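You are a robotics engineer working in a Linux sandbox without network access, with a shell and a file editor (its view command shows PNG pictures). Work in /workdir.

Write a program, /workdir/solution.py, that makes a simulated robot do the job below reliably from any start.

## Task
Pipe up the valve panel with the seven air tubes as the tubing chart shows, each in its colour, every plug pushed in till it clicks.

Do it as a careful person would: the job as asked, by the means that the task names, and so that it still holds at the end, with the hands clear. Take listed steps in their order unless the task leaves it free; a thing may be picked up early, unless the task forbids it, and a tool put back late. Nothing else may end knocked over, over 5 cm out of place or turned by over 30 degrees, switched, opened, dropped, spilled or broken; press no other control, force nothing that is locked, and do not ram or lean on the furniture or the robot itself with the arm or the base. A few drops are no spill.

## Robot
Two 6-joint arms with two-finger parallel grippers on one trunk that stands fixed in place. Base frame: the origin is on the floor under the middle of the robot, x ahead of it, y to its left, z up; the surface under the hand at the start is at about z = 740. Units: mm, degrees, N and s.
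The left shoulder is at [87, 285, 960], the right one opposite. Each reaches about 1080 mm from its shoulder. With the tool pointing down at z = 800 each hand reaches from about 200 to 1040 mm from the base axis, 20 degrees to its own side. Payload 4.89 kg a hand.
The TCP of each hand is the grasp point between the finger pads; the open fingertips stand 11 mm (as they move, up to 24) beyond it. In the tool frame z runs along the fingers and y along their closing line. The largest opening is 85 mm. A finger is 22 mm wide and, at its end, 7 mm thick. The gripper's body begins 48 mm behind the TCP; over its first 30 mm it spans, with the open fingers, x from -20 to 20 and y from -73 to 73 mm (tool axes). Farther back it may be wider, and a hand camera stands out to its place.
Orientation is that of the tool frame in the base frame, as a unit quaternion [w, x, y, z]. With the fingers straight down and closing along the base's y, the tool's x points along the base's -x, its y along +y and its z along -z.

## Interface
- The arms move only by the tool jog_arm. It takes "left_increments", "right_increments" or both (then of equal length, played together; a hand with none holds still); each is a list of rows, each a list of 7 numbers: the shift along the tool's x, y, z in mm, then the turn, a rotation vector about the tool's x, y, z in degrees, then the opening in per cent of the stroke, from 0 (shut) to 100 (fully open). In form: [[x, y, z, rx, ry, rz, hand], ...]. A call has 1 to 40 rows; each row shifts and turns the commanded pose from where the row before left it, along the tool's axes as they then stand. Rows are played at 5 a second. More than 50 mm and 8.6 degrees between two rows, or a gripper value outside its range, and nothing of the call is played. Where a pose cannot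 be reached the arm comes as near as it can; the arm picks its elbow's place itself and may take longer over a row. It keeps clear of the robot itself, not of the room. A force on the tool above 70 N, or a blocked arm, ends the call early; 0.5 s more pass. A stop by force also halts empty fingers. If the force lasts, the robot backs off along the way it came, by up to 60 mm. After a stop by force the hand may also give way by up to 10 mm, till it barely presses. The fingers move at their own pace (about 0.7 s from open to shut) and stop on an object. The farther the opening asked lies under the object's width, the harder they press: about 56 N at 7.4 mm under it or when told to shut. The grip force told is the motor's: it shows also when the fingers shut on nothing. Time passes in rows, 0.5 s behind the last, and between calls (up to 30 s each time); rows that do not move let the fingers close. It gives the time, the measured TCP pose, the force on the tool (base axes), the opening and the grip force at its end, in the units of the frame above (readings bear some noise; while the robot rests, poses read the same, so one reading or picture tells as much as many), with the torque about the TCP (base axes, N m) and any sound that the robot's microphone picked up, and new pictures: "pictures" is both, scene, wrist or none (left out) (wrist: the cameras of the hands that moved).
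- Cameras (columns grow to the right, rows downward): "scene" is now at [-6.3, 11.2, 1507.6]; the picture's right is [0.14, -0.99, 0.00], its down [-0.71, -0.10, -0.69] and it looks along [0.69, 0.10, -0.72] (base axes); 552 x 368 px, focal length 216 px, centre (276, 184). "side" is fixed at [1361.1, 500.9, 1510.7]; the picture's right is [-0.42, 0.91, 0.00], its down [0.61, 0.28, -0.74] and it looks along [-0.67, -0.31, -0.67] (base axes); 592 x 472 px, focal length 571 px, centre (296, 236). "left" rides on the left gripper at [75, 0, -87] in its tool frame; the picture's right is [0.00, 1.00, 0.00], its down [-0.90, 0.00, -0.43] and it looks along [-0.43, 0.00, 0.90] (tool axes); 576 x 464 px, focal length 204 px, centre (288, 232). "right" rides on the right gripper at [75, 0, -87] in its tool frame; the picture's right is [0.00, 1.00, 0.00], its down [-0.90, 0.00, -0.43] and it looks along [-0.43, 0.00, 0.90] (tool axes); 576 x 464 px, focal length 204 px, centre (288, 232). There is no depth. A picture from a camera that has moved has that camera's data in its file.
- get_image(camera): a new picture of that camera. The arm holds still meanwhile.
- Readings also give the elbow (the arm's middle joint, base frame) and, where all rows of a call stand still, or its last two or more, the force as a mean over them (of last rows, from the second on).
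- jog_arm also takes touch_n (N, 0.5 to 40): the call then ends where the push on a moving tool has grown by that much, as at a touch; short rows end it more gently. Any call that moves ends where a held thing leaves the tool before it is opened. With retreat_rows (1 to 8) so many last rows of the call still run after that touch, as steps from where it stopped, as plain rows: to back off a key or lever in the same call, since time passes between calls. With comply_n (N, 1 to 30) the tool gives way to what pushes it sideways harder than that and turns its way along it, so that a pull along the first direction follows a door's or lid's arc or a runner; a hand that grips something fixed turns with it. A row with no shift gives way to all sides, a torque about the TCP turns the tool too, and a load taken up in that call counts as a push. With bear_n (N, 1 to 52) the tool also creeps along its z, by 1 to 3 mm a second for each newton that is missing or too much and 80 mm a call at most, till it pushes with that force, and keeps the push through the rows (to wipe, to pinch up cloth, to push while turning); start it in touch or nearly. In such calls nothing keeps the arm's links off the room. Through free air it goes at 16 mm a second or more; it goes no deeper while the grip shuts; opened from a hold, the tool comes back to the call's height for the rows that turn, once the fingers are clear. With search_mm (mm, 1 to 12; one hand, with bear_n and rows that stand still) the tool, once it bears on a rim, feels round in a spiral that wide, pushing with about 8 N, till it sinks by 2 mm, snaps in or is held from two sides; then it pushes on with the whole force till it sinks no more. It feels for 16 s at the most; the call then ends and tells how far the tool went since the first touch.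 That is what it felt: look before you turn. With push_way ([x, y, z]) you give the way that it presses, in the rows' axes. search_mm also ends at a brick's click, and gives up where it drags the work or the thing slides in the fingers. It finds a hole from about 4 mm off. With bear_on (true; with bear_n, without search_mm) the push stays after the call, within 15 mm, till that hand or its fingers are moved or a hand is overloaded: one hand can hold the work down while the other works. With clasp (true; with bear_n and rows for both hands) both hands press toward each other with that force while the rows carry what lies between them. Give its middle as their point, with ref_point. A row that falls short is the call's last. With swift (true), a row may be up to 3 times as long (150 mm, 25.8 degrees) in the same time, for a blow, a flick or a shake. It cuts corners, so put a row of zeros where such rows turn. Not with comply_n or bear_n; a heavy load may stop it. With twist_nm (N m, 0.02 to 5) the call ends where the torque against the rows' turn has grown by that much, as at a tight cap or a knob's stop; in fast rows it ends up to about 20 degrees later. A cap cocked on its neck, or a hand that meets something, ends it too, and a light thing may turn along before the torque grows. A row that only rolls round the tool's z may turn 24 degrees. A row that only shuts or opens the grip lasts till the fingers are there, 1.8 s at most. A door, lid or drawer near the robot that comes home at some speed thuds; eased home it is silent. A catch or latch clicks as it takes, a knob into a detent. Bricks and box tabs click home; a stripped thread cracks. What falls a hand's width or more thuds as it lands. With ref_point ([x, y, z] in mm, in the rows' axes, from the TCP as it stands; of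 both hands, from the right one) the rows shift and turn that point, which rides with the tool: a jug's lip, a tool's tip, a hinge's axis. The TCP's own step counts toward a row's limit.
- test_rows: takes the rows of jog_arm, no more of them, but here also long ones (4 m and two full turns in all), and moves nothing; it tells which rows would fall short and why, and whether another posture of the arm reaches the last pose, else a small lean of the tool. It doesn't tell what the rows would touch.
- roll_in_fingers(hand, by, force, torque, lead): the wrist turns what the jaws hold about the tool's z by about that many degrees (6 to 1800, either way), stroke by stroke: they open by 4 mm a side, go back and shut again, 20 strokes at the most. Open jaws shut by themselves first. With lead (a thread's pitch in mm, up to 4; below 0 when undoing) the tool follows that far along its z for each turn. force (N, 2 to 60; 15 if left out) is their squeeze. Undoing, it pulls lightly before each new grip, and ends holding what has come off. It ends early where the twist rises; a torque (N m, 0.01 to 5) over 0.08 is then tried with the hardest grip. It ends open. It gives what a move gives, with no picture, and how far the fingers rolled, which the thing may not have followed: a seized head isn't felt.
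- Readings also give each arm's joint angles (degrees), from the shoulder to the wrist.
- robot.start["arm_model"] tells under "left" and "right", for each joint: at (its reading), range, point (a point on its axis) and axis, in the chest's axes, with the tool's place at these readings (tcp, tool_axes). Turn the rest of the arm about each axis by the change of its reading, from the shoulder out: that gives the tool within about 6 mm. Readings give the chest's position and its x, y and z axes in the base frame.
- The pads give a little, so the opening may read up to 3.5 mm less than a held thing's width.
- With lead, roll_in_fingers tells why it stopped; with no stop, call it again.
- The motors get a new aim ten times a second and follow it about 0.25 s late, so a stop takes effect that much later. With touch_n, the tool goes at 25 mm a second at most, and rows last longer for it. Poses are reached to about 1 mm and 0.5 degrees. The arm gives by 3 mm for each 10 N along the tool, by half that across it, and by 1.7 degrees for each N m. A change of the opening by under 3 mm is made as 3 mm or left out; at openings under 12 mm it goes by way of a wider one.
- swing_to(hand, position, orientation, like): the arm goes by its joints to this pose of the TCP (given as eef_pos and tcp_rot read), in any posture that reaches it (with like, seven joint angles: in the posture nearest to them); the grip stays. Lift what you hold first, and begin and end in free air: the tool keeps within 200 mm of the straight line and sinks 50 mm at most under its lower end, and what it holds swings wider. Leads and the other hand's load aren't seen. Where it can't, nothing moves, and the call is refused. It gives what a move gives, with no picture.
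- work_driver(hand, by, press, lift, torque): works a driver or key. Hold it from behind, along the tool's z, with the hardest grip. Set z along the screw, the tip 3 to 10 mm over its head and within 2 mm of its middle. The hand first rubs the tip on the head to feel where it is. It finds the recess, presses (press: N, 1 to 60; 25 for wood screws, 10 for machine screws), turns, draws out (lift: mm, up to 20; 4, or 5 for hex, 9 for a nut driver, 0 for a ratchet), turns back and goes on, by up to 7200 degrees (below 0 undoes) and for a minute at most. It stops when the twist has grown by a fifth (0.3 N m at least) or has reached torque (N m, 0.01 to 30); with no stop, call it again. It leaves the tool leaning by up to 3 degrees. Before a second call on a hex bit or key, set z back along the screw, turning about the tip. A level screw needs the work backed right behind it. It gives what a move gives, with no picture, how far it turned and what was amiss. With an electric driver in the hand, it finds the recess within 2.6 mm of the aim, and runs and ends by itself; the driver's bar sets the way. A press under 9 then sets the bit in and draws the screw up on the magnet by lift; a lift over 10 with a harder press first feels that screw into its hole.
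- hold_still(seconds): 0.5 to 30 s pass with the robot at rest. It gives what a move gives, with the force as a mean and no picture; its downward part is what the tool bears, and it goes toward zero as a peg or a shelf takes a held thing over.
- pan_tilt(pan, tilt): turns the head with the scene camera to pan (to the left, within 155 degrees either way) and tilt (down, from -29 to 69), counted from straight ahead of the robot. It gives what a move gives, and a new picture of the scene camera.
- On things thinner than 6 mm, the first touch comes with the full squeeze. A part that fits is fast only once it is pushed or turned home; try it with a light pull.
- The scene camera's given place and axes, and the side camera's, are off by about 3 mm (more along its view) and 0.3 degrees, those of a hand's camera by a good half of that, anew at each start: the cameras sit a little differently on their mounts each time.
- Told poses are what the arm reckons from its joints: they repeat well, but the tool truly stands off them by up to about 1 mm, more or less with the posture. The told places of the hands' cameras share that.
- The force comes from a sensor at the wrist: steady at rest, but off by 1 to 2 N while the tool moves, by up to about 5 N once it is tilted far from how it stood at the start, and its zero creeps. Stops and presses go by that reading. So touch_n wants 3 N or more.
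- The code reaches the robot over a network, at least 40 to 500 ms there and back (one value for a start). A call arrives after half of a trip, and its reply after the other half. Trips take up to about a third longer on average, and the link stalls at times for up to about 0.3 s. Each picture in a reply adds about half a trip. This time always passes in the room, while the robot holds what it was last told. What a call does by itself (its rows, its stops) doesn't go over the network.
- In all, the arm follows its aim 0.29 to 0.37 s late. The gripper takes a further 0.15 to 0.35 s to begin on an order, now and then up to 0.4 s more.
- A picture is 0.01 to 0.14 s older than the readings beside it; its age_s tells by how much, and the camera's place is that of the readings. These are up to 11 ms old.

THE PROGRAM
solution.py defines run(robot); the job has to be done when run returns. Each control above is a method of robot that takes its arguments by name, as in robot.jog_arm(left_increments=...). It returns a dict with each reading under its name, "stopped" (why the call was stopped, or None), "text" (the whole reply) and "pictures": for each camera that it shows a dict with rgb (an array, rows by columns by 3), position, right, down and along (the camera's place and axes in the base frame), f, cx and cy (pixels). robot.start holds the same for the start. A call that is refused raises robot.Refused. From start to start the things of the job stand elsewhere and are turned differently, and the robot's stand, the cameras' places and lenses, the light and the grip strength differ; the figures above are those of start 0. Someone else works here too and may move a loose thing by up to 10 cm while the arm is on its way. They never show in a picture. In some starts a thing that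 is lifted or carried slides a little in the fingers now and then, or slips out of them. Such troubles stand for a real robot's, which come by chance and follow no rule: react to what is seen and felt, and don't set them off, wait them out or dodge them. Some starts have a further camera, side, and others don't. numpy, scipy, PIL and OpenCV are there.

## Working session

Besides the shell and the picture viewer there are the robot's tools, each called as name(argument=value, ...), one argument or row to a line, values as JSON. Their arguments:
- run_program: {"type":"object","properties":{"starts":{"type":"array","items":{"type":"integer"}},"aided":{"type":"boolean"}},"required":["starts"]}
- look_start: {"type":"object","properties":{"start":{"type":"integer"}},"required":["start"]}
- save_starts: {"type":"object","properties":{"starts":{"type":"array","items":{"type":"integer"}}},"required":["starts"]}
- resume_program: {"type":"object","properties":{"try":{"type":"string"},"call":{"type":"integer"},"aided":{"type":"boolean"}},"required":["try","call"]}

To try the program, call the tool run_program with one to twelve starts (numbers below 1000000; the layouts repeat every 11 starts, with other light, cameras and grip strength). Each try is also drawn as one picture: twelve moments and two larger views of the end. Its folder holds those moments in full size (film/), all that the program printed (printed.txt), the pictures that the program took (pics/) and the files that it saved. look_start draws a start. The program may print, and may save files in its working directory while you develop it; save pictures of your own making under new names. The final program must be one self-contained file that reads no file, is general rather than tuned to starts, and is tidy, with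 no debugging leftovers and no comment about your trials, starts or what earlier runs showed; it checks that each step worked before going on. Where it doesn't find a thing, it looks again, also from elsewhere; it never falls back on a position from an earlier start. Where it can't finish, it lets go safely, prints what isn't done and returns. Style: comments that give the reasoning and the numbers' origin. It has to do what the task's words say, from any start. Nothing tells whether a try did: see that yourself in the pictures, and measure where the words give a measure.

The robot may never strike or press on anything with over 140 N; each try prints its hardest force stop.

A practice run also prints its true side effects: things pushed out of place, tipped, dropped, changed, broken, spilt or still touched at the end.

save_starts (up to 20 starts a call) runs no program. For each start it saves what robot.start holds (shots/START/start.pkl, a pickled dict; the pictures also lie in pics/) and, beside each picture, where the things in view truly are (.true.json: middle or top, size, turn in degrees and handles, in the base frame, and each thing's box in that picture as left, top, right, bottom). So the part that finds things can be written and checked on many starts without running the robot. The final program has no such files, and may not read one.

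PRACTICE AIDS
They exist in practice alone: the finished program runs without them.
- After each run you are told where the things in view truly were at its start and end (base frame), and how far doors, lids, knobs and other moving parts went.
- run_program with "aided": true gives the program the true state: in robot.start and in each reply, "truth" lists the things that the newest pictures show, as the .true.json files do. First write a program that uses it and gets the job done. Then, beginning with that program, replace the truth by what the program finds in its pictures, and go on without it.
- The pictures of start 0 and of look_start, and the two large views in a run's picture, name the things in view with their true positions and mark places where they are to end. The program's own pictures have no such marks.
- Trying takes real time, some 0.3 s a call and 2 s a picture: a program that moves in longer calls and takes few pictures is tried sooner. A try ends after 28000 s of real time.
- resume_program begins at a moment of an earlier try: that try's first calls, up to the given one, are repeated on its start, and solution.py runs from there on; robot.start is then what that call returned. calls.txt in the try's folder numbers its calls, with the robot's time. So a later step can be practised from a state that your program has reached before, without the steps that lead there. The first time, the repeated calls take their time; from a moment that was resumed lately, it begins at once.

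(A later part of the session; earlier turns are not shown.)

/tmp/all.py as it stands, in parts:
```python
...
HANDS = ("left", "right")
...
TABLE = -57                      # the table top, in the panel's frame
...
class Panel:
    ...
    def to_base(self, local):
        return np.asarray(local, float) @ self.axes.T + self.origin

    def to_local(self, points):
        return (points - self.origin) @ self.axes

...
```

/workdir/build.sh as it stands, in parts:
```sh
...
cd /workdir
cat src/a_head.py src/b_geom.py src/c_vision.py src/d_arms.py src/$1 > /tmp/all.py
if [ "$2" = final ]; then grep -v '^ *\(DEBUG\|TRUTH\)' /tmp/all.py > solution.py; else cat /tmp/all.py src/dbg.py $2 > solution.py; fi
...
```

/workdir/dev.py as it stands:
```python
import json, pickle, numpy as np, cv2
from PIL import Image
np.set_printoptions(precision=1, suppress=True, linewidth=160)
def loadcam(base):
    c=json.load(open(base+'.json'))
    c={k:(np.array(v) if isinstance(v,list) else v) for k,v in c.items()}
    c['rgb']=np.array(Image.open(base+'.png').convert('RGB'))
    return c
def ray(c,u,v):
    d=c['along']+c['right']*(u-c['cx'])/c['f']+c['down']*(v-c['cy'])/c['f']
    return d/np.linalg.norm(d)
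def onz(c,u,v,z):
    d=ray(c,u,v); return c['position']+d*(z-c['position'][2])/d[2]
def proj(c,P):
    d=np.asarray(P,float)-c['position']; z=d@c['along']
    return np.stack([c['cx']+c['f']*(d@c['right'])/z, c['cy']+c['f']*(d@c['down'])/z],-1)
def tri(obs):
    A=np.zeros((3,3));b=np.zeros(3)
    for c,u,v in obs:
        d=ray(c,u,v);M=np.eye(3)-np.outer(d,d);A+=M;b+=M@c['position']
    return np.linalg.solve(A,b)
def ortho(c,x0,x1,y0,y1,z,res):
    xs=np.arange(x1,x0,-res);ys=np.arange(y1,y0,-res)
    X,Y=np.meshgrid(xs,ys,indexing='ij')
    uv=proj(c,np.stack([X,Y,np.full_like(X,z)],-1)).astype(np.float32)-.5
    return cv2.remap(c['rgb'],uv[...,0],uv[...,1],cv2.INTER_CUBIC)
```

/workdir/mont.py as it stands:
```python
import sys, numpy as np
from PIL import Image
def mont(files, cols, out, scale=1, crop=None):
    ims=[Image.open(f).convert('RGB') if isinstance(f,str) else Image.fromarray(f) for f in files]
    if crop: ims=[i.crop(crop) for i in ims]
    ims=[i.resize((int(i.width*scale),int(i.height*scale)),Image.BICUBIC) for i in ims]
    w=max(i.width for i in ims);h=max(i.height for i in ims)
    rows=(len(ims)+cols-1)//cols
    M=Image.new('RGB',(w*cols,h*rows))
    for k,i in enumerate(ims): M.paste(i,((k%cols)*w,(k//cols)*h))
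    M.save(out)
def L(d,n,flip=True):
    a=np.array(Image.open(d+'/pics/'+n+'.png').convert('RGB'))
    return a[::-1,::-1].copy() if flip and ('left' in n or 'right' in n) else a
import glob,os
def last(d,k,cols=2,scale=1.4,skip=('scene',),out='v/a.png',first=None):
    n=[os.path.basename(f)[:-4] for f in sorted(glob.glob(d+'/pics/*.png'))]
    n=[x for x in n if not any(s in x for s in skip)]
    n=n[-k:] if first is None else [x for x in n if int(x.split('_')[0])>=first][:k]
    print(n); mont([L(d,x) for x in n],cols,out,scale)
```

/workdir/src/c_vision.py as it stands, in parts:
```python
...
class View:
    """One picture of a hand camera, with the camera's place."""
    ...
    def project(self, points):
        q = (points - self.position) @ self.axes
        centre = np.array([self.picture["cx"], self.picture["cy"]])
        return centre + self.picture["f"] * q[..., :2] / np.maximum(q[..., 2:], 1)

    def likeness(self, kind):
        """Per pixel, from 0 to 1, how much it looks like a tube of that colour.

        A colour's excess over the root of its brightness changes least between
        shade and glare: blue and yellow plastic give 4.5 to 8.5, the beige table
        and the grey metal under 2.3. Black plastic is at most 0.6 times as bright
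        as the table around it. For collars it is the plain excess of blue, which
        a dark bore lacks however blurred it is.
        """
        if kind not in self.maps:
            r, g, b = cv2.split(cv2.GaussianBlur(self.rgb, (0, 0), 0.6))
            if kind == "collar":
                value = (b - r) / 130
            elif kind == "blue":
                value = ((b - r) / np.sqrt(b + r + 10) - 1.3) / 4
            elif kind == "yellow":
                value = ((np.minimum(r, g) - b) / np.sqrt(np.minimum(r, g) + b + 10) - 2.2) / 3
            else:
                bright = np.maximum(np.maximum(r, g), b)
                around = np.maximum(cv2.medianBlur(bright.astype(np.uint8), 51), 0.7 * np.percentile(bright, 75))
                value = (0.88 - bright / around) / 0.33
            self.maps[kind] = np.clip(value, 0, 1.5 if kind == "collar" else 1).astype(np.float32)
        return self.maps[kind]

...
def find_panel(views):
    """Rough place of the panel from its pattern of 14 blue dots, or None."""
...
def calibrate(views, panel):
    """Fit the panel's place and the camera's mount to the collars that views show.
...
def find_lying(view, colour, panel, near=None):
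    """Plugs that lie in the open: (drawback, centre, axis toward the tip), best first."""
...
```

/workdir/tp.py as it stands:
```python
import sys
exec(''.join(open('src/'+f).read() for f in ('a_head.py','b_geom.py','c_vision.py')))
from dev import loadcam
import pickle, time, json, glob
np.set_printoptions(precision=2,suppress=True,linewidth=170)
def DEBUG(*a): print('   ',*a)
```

View /workdir/v/a.png

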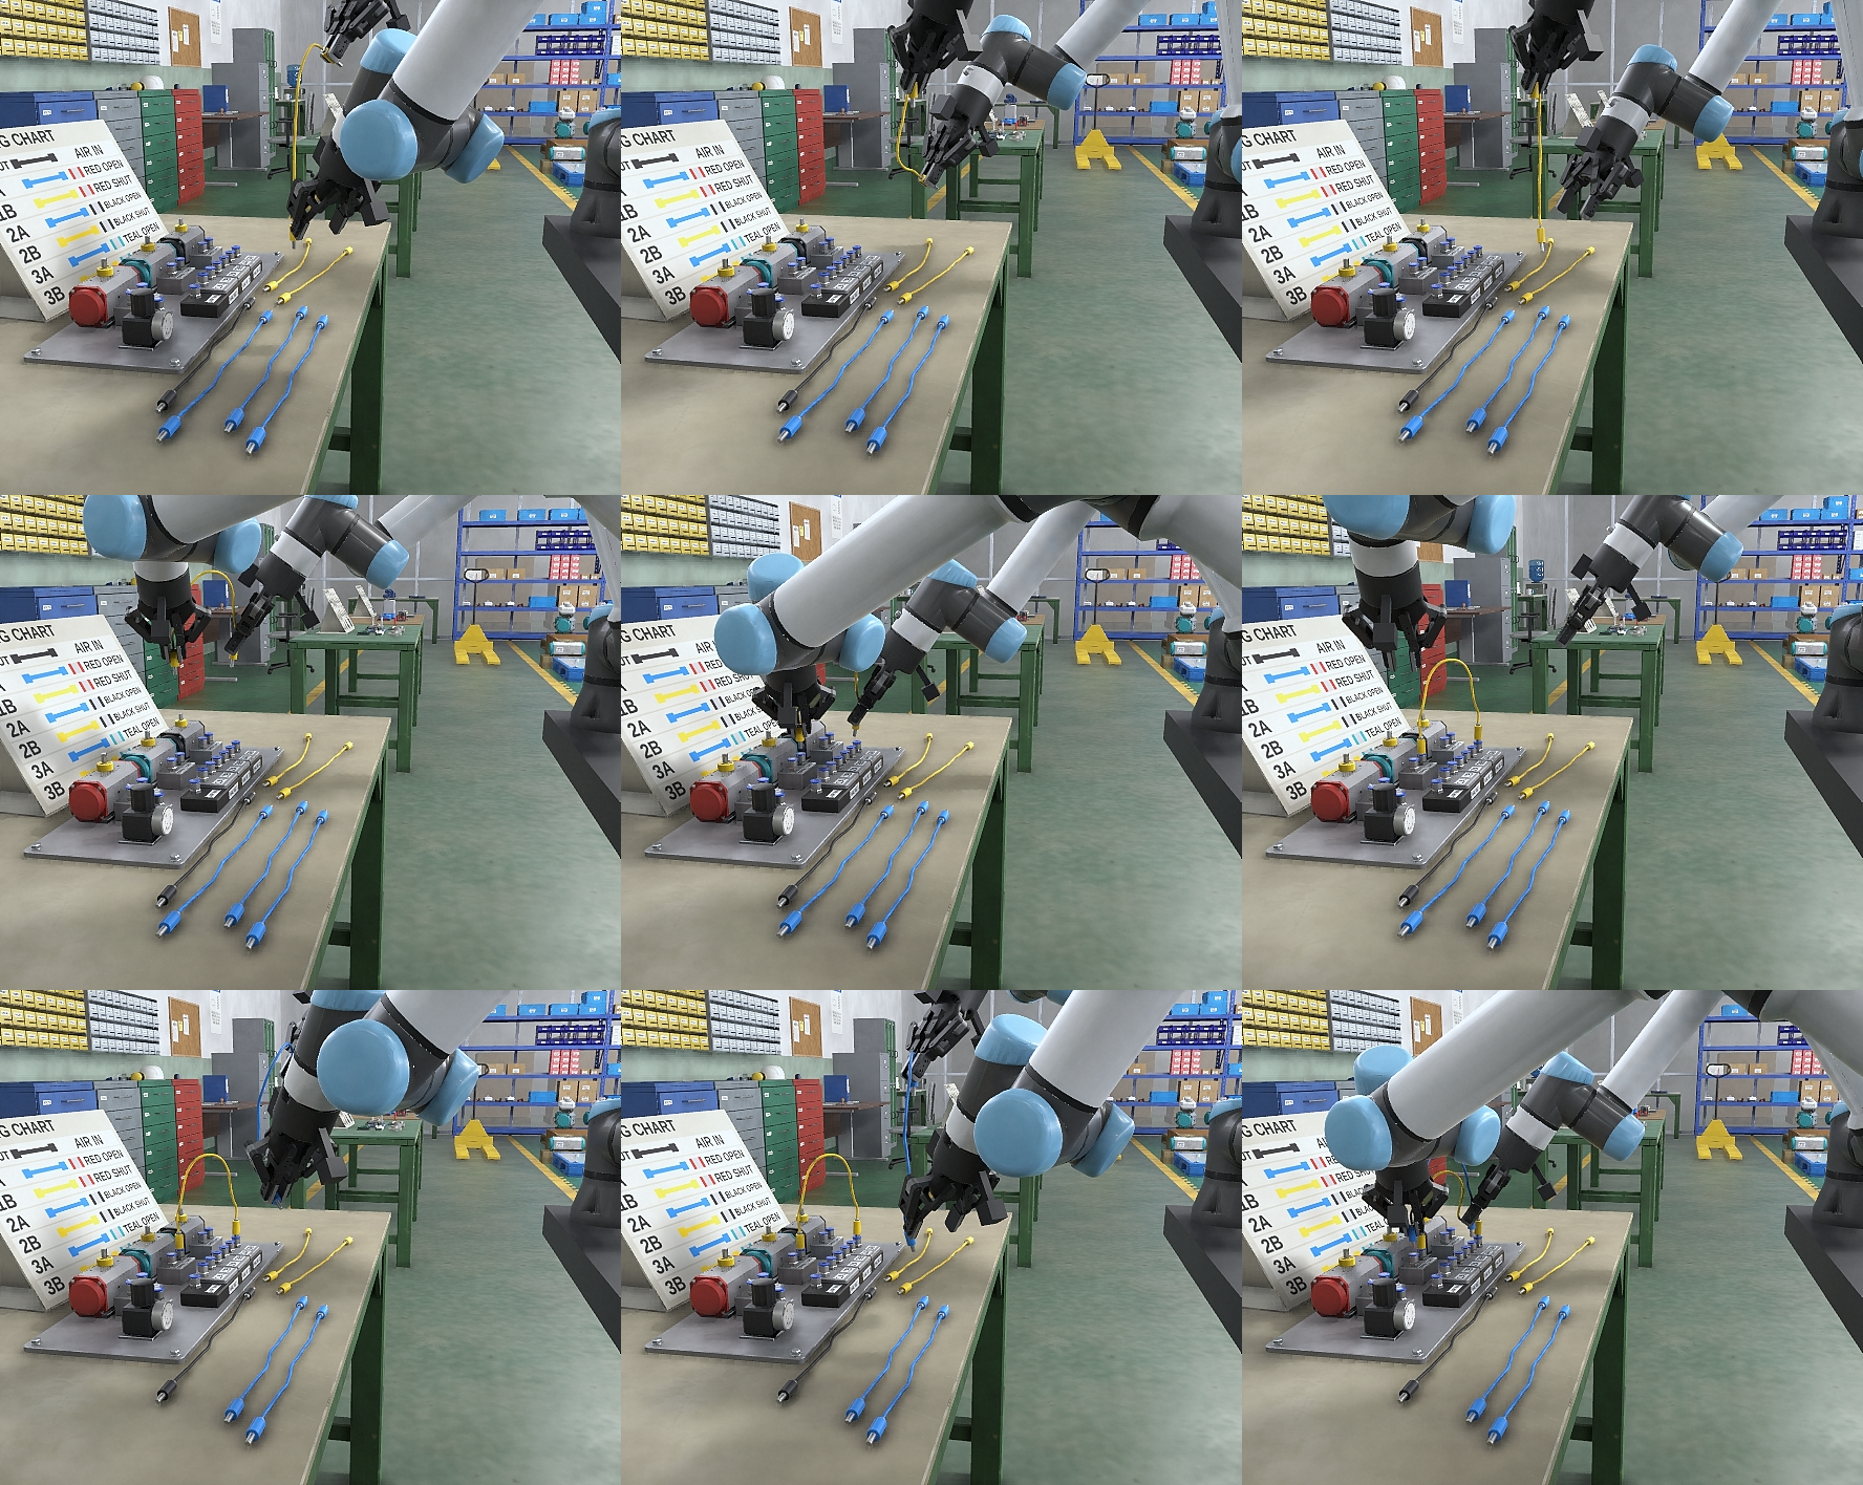

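View /workdir/v/b.png

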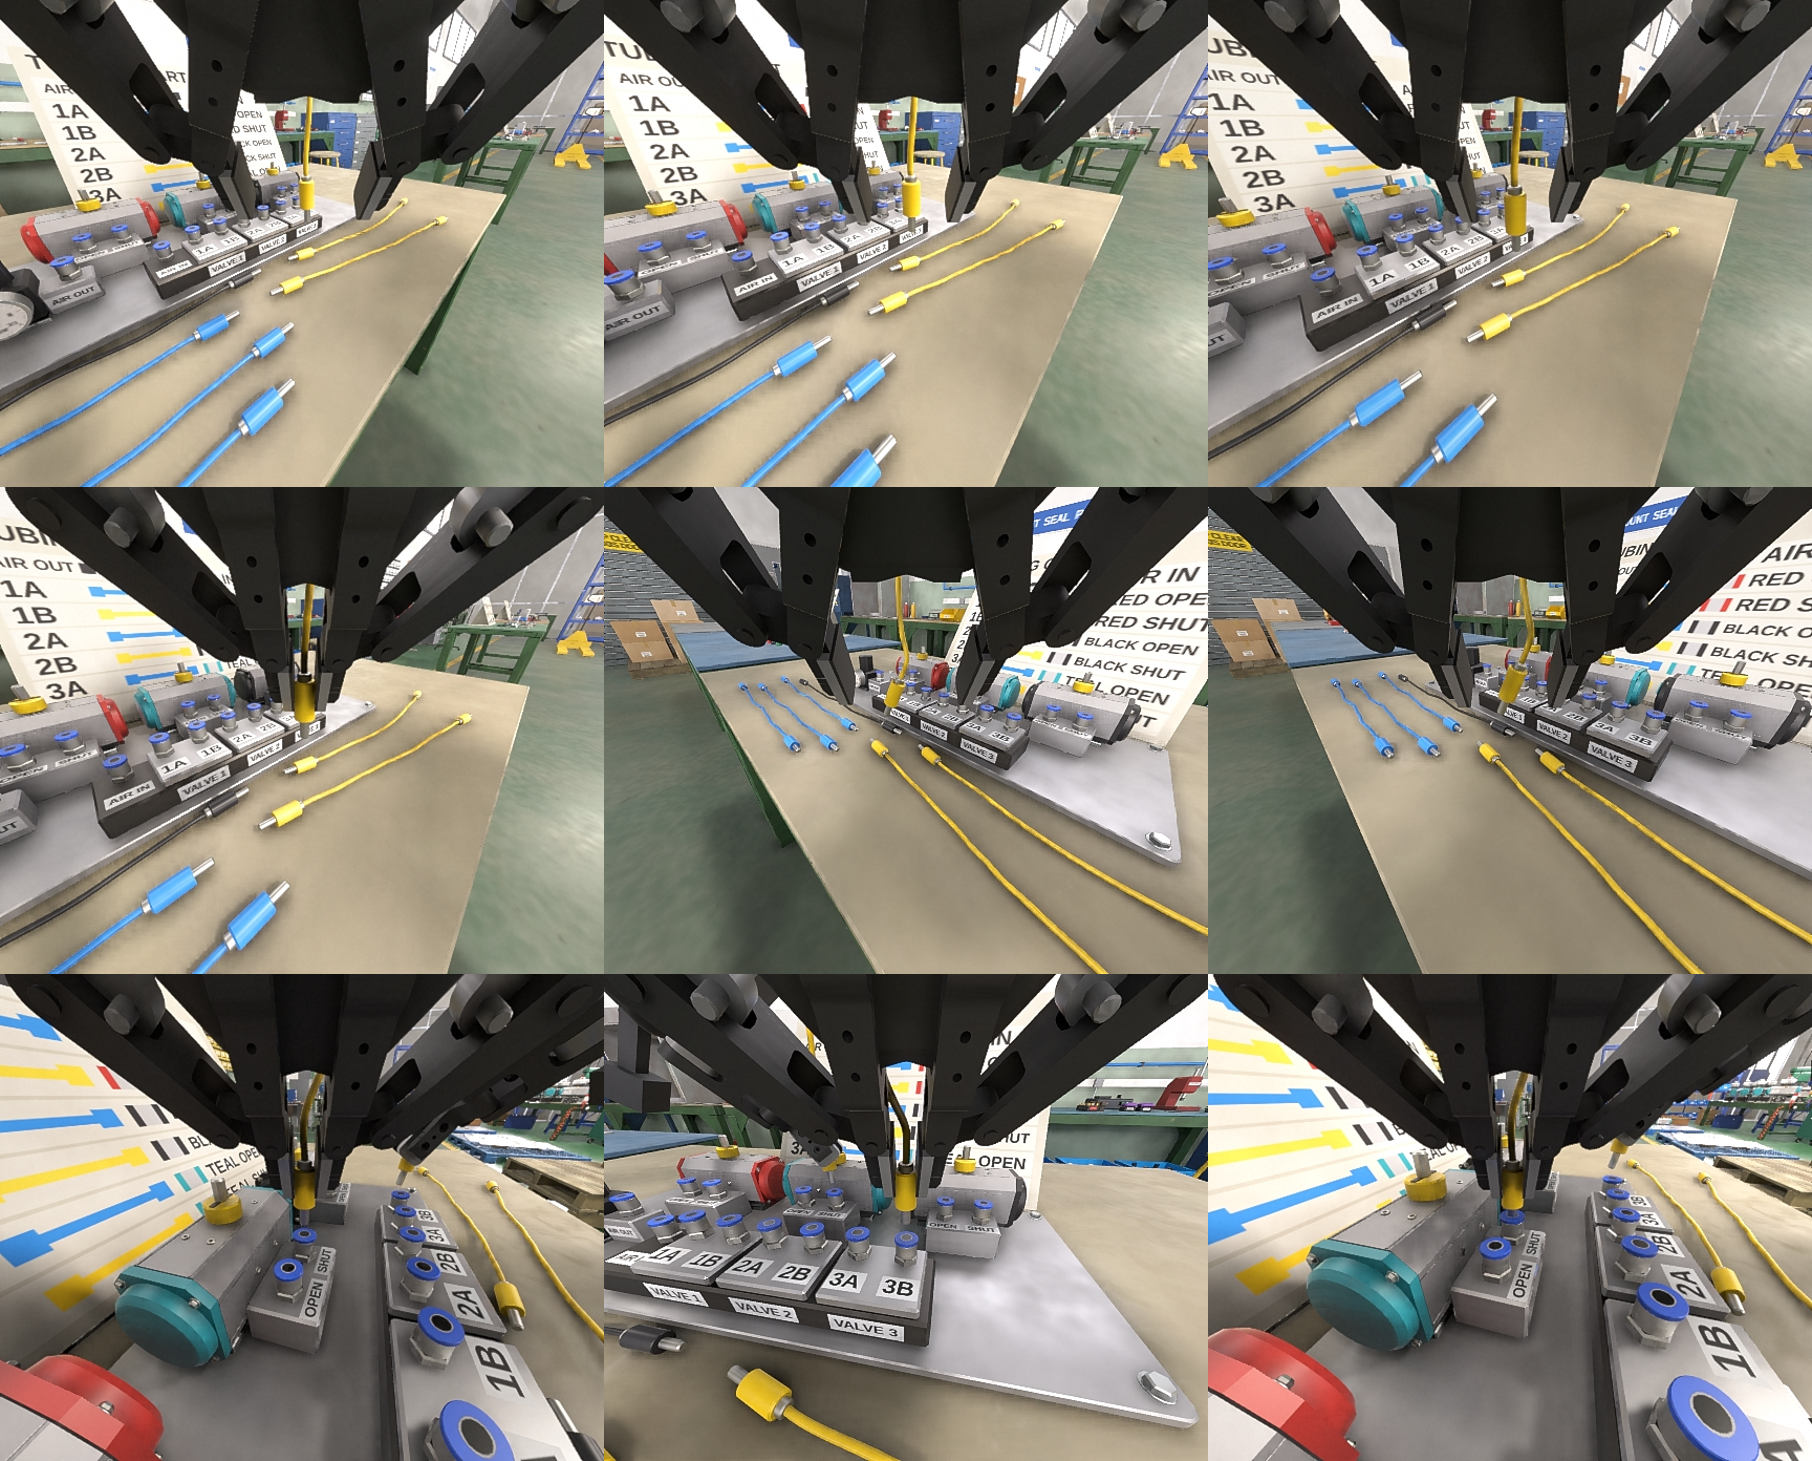

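```bash
cd /workdir && cat > t12.py <<'E'
from tp import *
import tp
from mont import mont
tp.DEBUG=lambda *a:None
ims=[]
def alt(v):
    im=cv2.GaussianBlur(v.rgb,(0,0),.6); r,g,b=cv2.split(im)
    bright=im.max(-1)
    warm=((r+g)/2-b)/((r+g)/2+b+10)
    # table = warm, bright
    tb=np.percentile(warm[:230][bright[:230]>np.median(bright[:230])],60)
    around=np.maximum(cv2.medianBlur(bright.astype(np.uint8),51),.7*np.percentile(bright,75))
    dark=np.clip((.88-bright/around)/.33,0,1)
    neu=np.clip((.9-warm/tb)/.6,0,1)*np.clip((warm+.16)/.06,0,1)
    m=np.minimum(dark,neu).astype(np.float32)
    cl=cv2.morphologyEx(m,cv2.MORPH_CLOSE,cv2.getStructuringElement(cv2.MORPH_ELLIPSE,(7,7)))
    return m,np.minimum(cl,neu),tb
for d in sorted(glob.glob('runs/010_*')):
    L=pickle.load(open(d+'/log.pkl','rb'))
    c=max([t['centre'] for t in L[0]['truth'] if t['name']=='black tube plug'],key=lambda c:c[1])
    for k,w in ((6,28),(5,20)):
        v=View(L[k]['pictures']['left']); u=v.project(np.array(c)).astype(int)
        cr=lambda a:cv2.resize(a[u[1]-w:u[1]+w,u[0]-w:u[0]+w],(200,200),interpolation=cv2.INTER_NEAREST)
        a,b,tb=alt(v); print(round(tb,3),end=' ')
        ims+=[cr(v.picture['rgb'])]+[cr((m*255).astype(np.uint8)) for m in (a,b)]
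mont(ims,6,'v/a.png')
E
python t12.py
```

```text
0.069 0.072 0.121 0.123 0.077 0.076 0.075 0.084 0.092 0.101 0.064 0.065 0.103 0.108 0.108 0.11 
```

View /workdir/v/a.png

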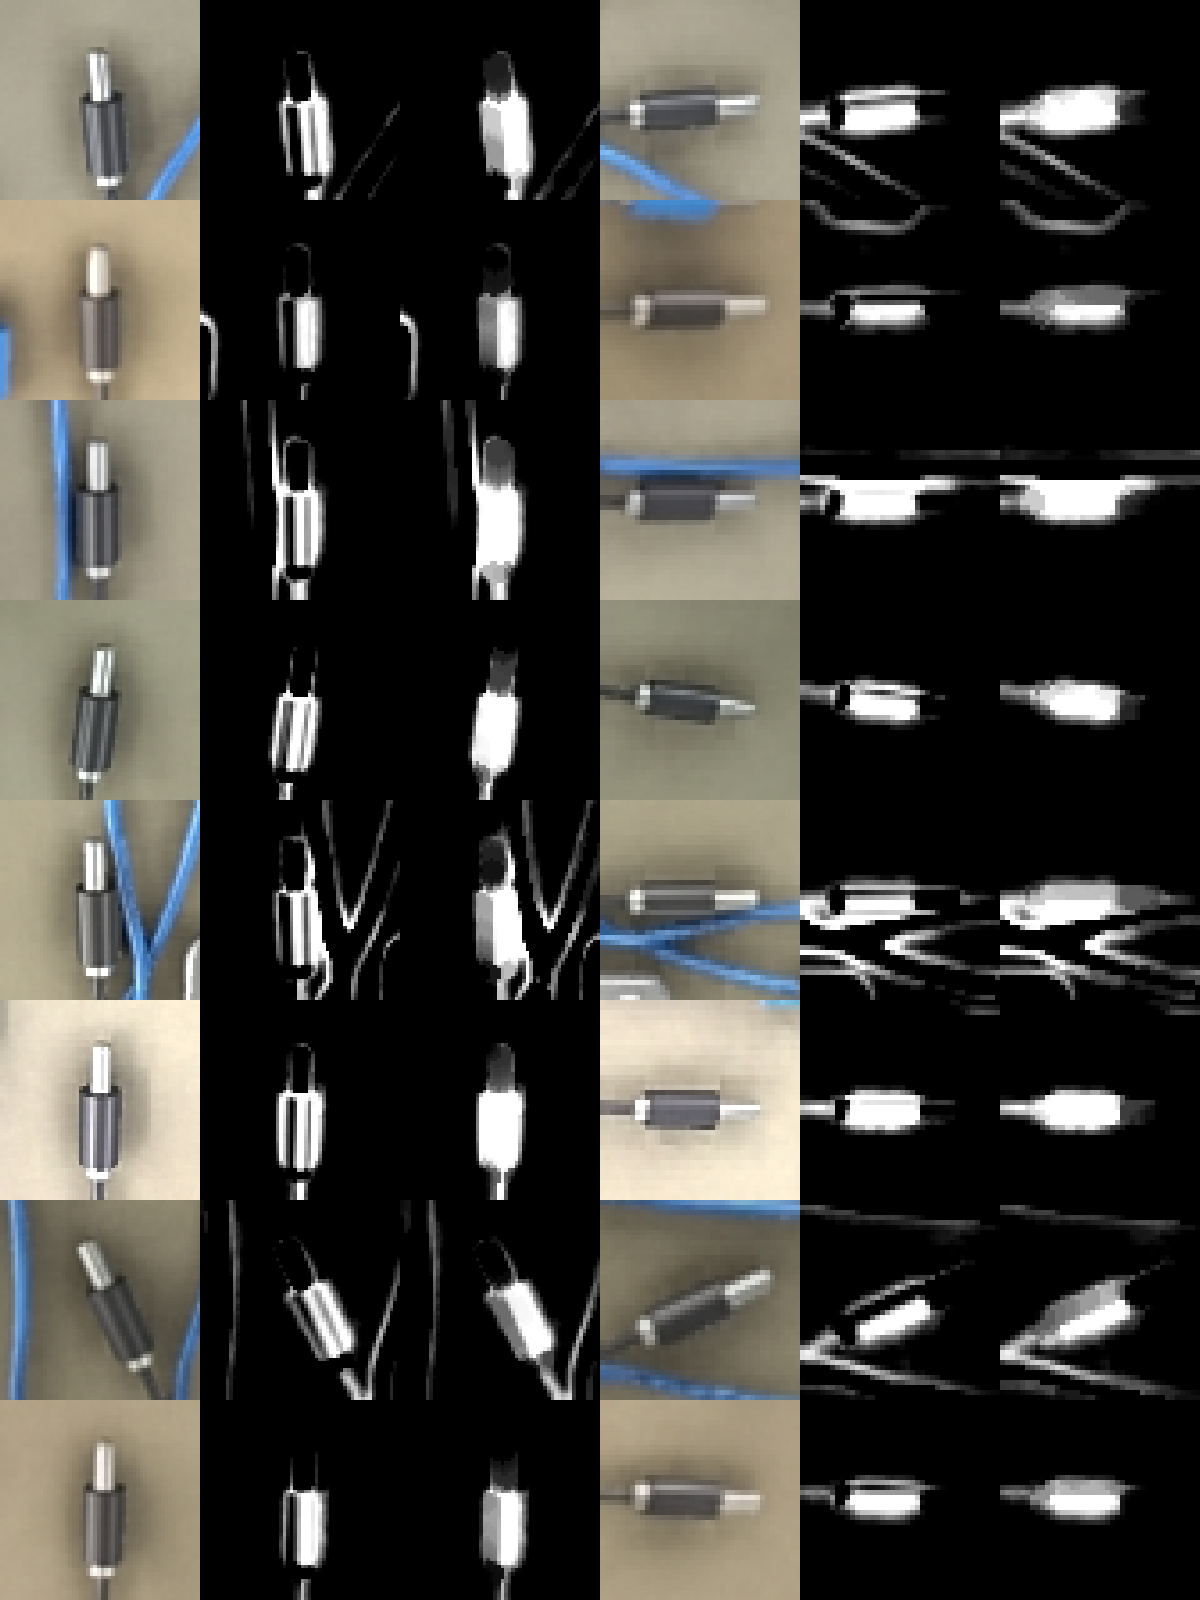

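```bash
cd /workdir && python - <<'E'
s=open('src/c_vision.py').read()
old=s[s.index("                bright = np.maximum(np.maximum(r, g), b)\n"):s.index("            self.maps[kind] = np.clip")]
new='''                bright, warm = np.maximum(np.maximum(r, g), b), (r + g - 2 * b) / (r + g + 2 * b + 20)
                around = np.maximum(cv2.medianBlur(bright.astype(np.uint8), 51), 0.7 * np.percentile(bright, 75))
                table = max(np.percentile(warm[bright > np.percentile(bright, 65)], 60), 0.05)
                dark = cv2.morphologyEx((1.02 - bright / around) / 0.25, cv2.MORPH_CLOSE, np.ones((3, 3)))
                value = np.min([dark, (0.9 - warm / table) / 0.5, (warm + 0.16) / 0.06], axis=0)
'''
s=s.replace(old,new)
open('src/c_vision.py','w').write(s)
E
cat > t12.py <<'E'
from tp import *
import tp
from mont import mont
tp.DEBUG=lambda *a:None
ims=[]
for d in sorted(glob.glob('runs/010_*')):
    L=pickle.load(open(d+'/log.pkl','rb'))
    p0=find_panel([View(L[0]['pictures'][h]) for h in HANDS])
    panel,mount=calibrate([View(L[i]['pictures']['left']) for i in range(1,5)],p0)
    T=[np.array(t['centre']) for t in L[0]['truth'] if t['name']=='black tube plug']
    for k in (5,6):
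        v=View(L[k]['pictures']['left'],mount); im=cv2.cvtColor((v.likeness('black')*255).astype(np.uint8),cv2.COLOR_GRAY2RGB); out=[]
        for dr,c,a in find_lying(v,'black',panel,None if k==5 else np.array(L[k]['left_eef_pos'])):
            u,w=v.project(np.array([c,c+30*a])); cv2.line(im,tuple(u.astype(int)),tuple(w.astype(int)),(255,0,0),1)
            e=min([t-c-7*a for t in T],key=np.linalg.norm); out.append('%.1f:%.0f'%(dr,np.linalg.norm(e[:2])))
        print(d,k,out)
        if k==5: ims.append(im[:280])
mont(ims,3,'v/a.png')
E
python t12.py
```

```text
runs/010_start0 5 ['0.6:1', '2.1:308', '2.2:295', '2.5:295', '3.1:310', '5.0:0']
runs/010_start0 6 ['0.5:1']
runs/010_start10 5 ['0.7:1', '0.9:3', '3.7:84', '3.7:143', '3.7:44', '3.9:29', '4.4:28', '4.5:86']
runs/010_start10 6 ['0.2:1']
runs/010_start2 5 ['0.9:257', '1.3:13', '1.4:16', '1.9:181', '2.1:281', '2.2:264', '2.4:284', '4.4:1', '4.4:101']
runs/010_start2 6 ['0.9:12', '0.9:1', '1.2:26']
runs/010_start3 5 ['0.3:6', '0.7:2', '2.3:290', '2.9:292', '4.0:172', '4.6:161', '5.1:79']
runs/010_start3 6 ['0.1:2']
runs/010_start5 5 ['0.2:2', '1.9:1', '2.3:377', '2.4:10', '2.9:102', '3.1:53', '3.1:380', '3.3:153', '4.1:71']
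runs/010_start5 6 ['1.6:1', '2.7:26']
runs/010_start6 5 ['0.3:1', '0.6:78', '1.0:54', '1.3:66', '1.9:309', '2.3:289', '2.5:310', '3.4:155', '3.6:155', '4.9:3']
runs/010_start6 6 ['0.0:1']
runs/010_start7 5 ['0.6:1', '1.3:54', '4.5:2']
runs/010_start7 6 ['0.4:0']
runs/010_start9 5 ['0.1:2', '3.0:254', '4.3:153', '4.5:61', '4.7:13', '4.9:213']
runs/010_start9 6 ['0.1:3']
```

View /workdir/v/a.png

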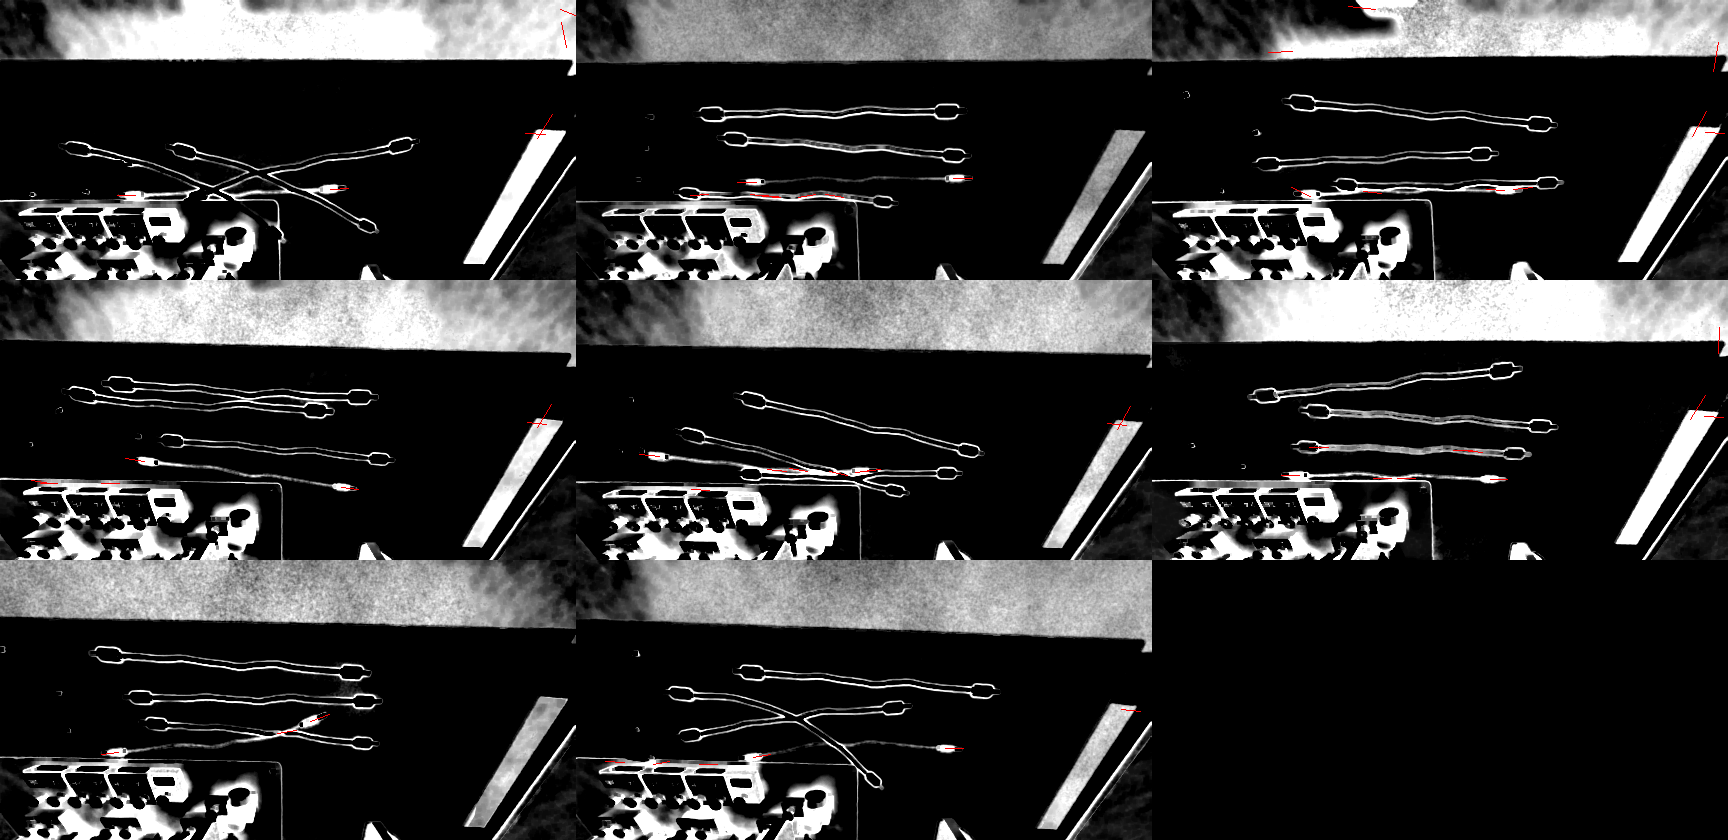

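```bash
cd /workdir && cat > t13.py <<'E'
from tp import *
import tp
from mont import mont
tp.DEBUG=lambda *a:None
ims=[]
for d in ['runs/010_start2','runs/010_start9']:
    L=pickle.load(open(d+'/log.pkl','rb'))
    p0=find_panel([View(L[0]['pictures'][h]) for h in HANDS])
    for h in HANDS:
        panel,mount=calibrate([View(L[i]['pictures'][h]) for i in range(1,5)],p0)
        v=View(L[5]['pictures'][h],mount); im=v.picture['rgb'].copy()
        for x in range(-300,101,50):
            for y in range(-900,901,100):
                u=v.project(panel.to_base((x,y,TABLE))).astype(int)
                cv2.circle(im,tuple(u),1,(255,0,0),-1)
                if x==-250 and y%200==0: cv2.putText(im,str(y),tuple(u),0,.35,(255,255,255))
        ims.append(im[:330])
mont(ims,2,'v/a.png',1.4)
import json
for s in range(11):
    T=pickle.load(open(f'shots/{s}/start.pkl','rb'))
    J=[t for f in glob.glob(f'shots/{s}/pics/*.true.json') for t in json.load(open(f))]
    p=find_panel([View(T['pictures'][h]) for h in HANDS])
    P=np.array([p.to_local(np.array(t['centre'])) for t in J if 'plug' in t['name']])
    print(s,P.min(0),P.max(0))
E
python t13.py
```

```text
Traceback (most recent call last):
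  File "/workdir/t13.py", line 24, in <module>
    P=np.array([p.to_local(np.array(t['centre'])) for t in J if 'plug' in t['name']])
                                                                          ~^^^^^^^^
TypeError: string indices must be integers, not 'str'
```

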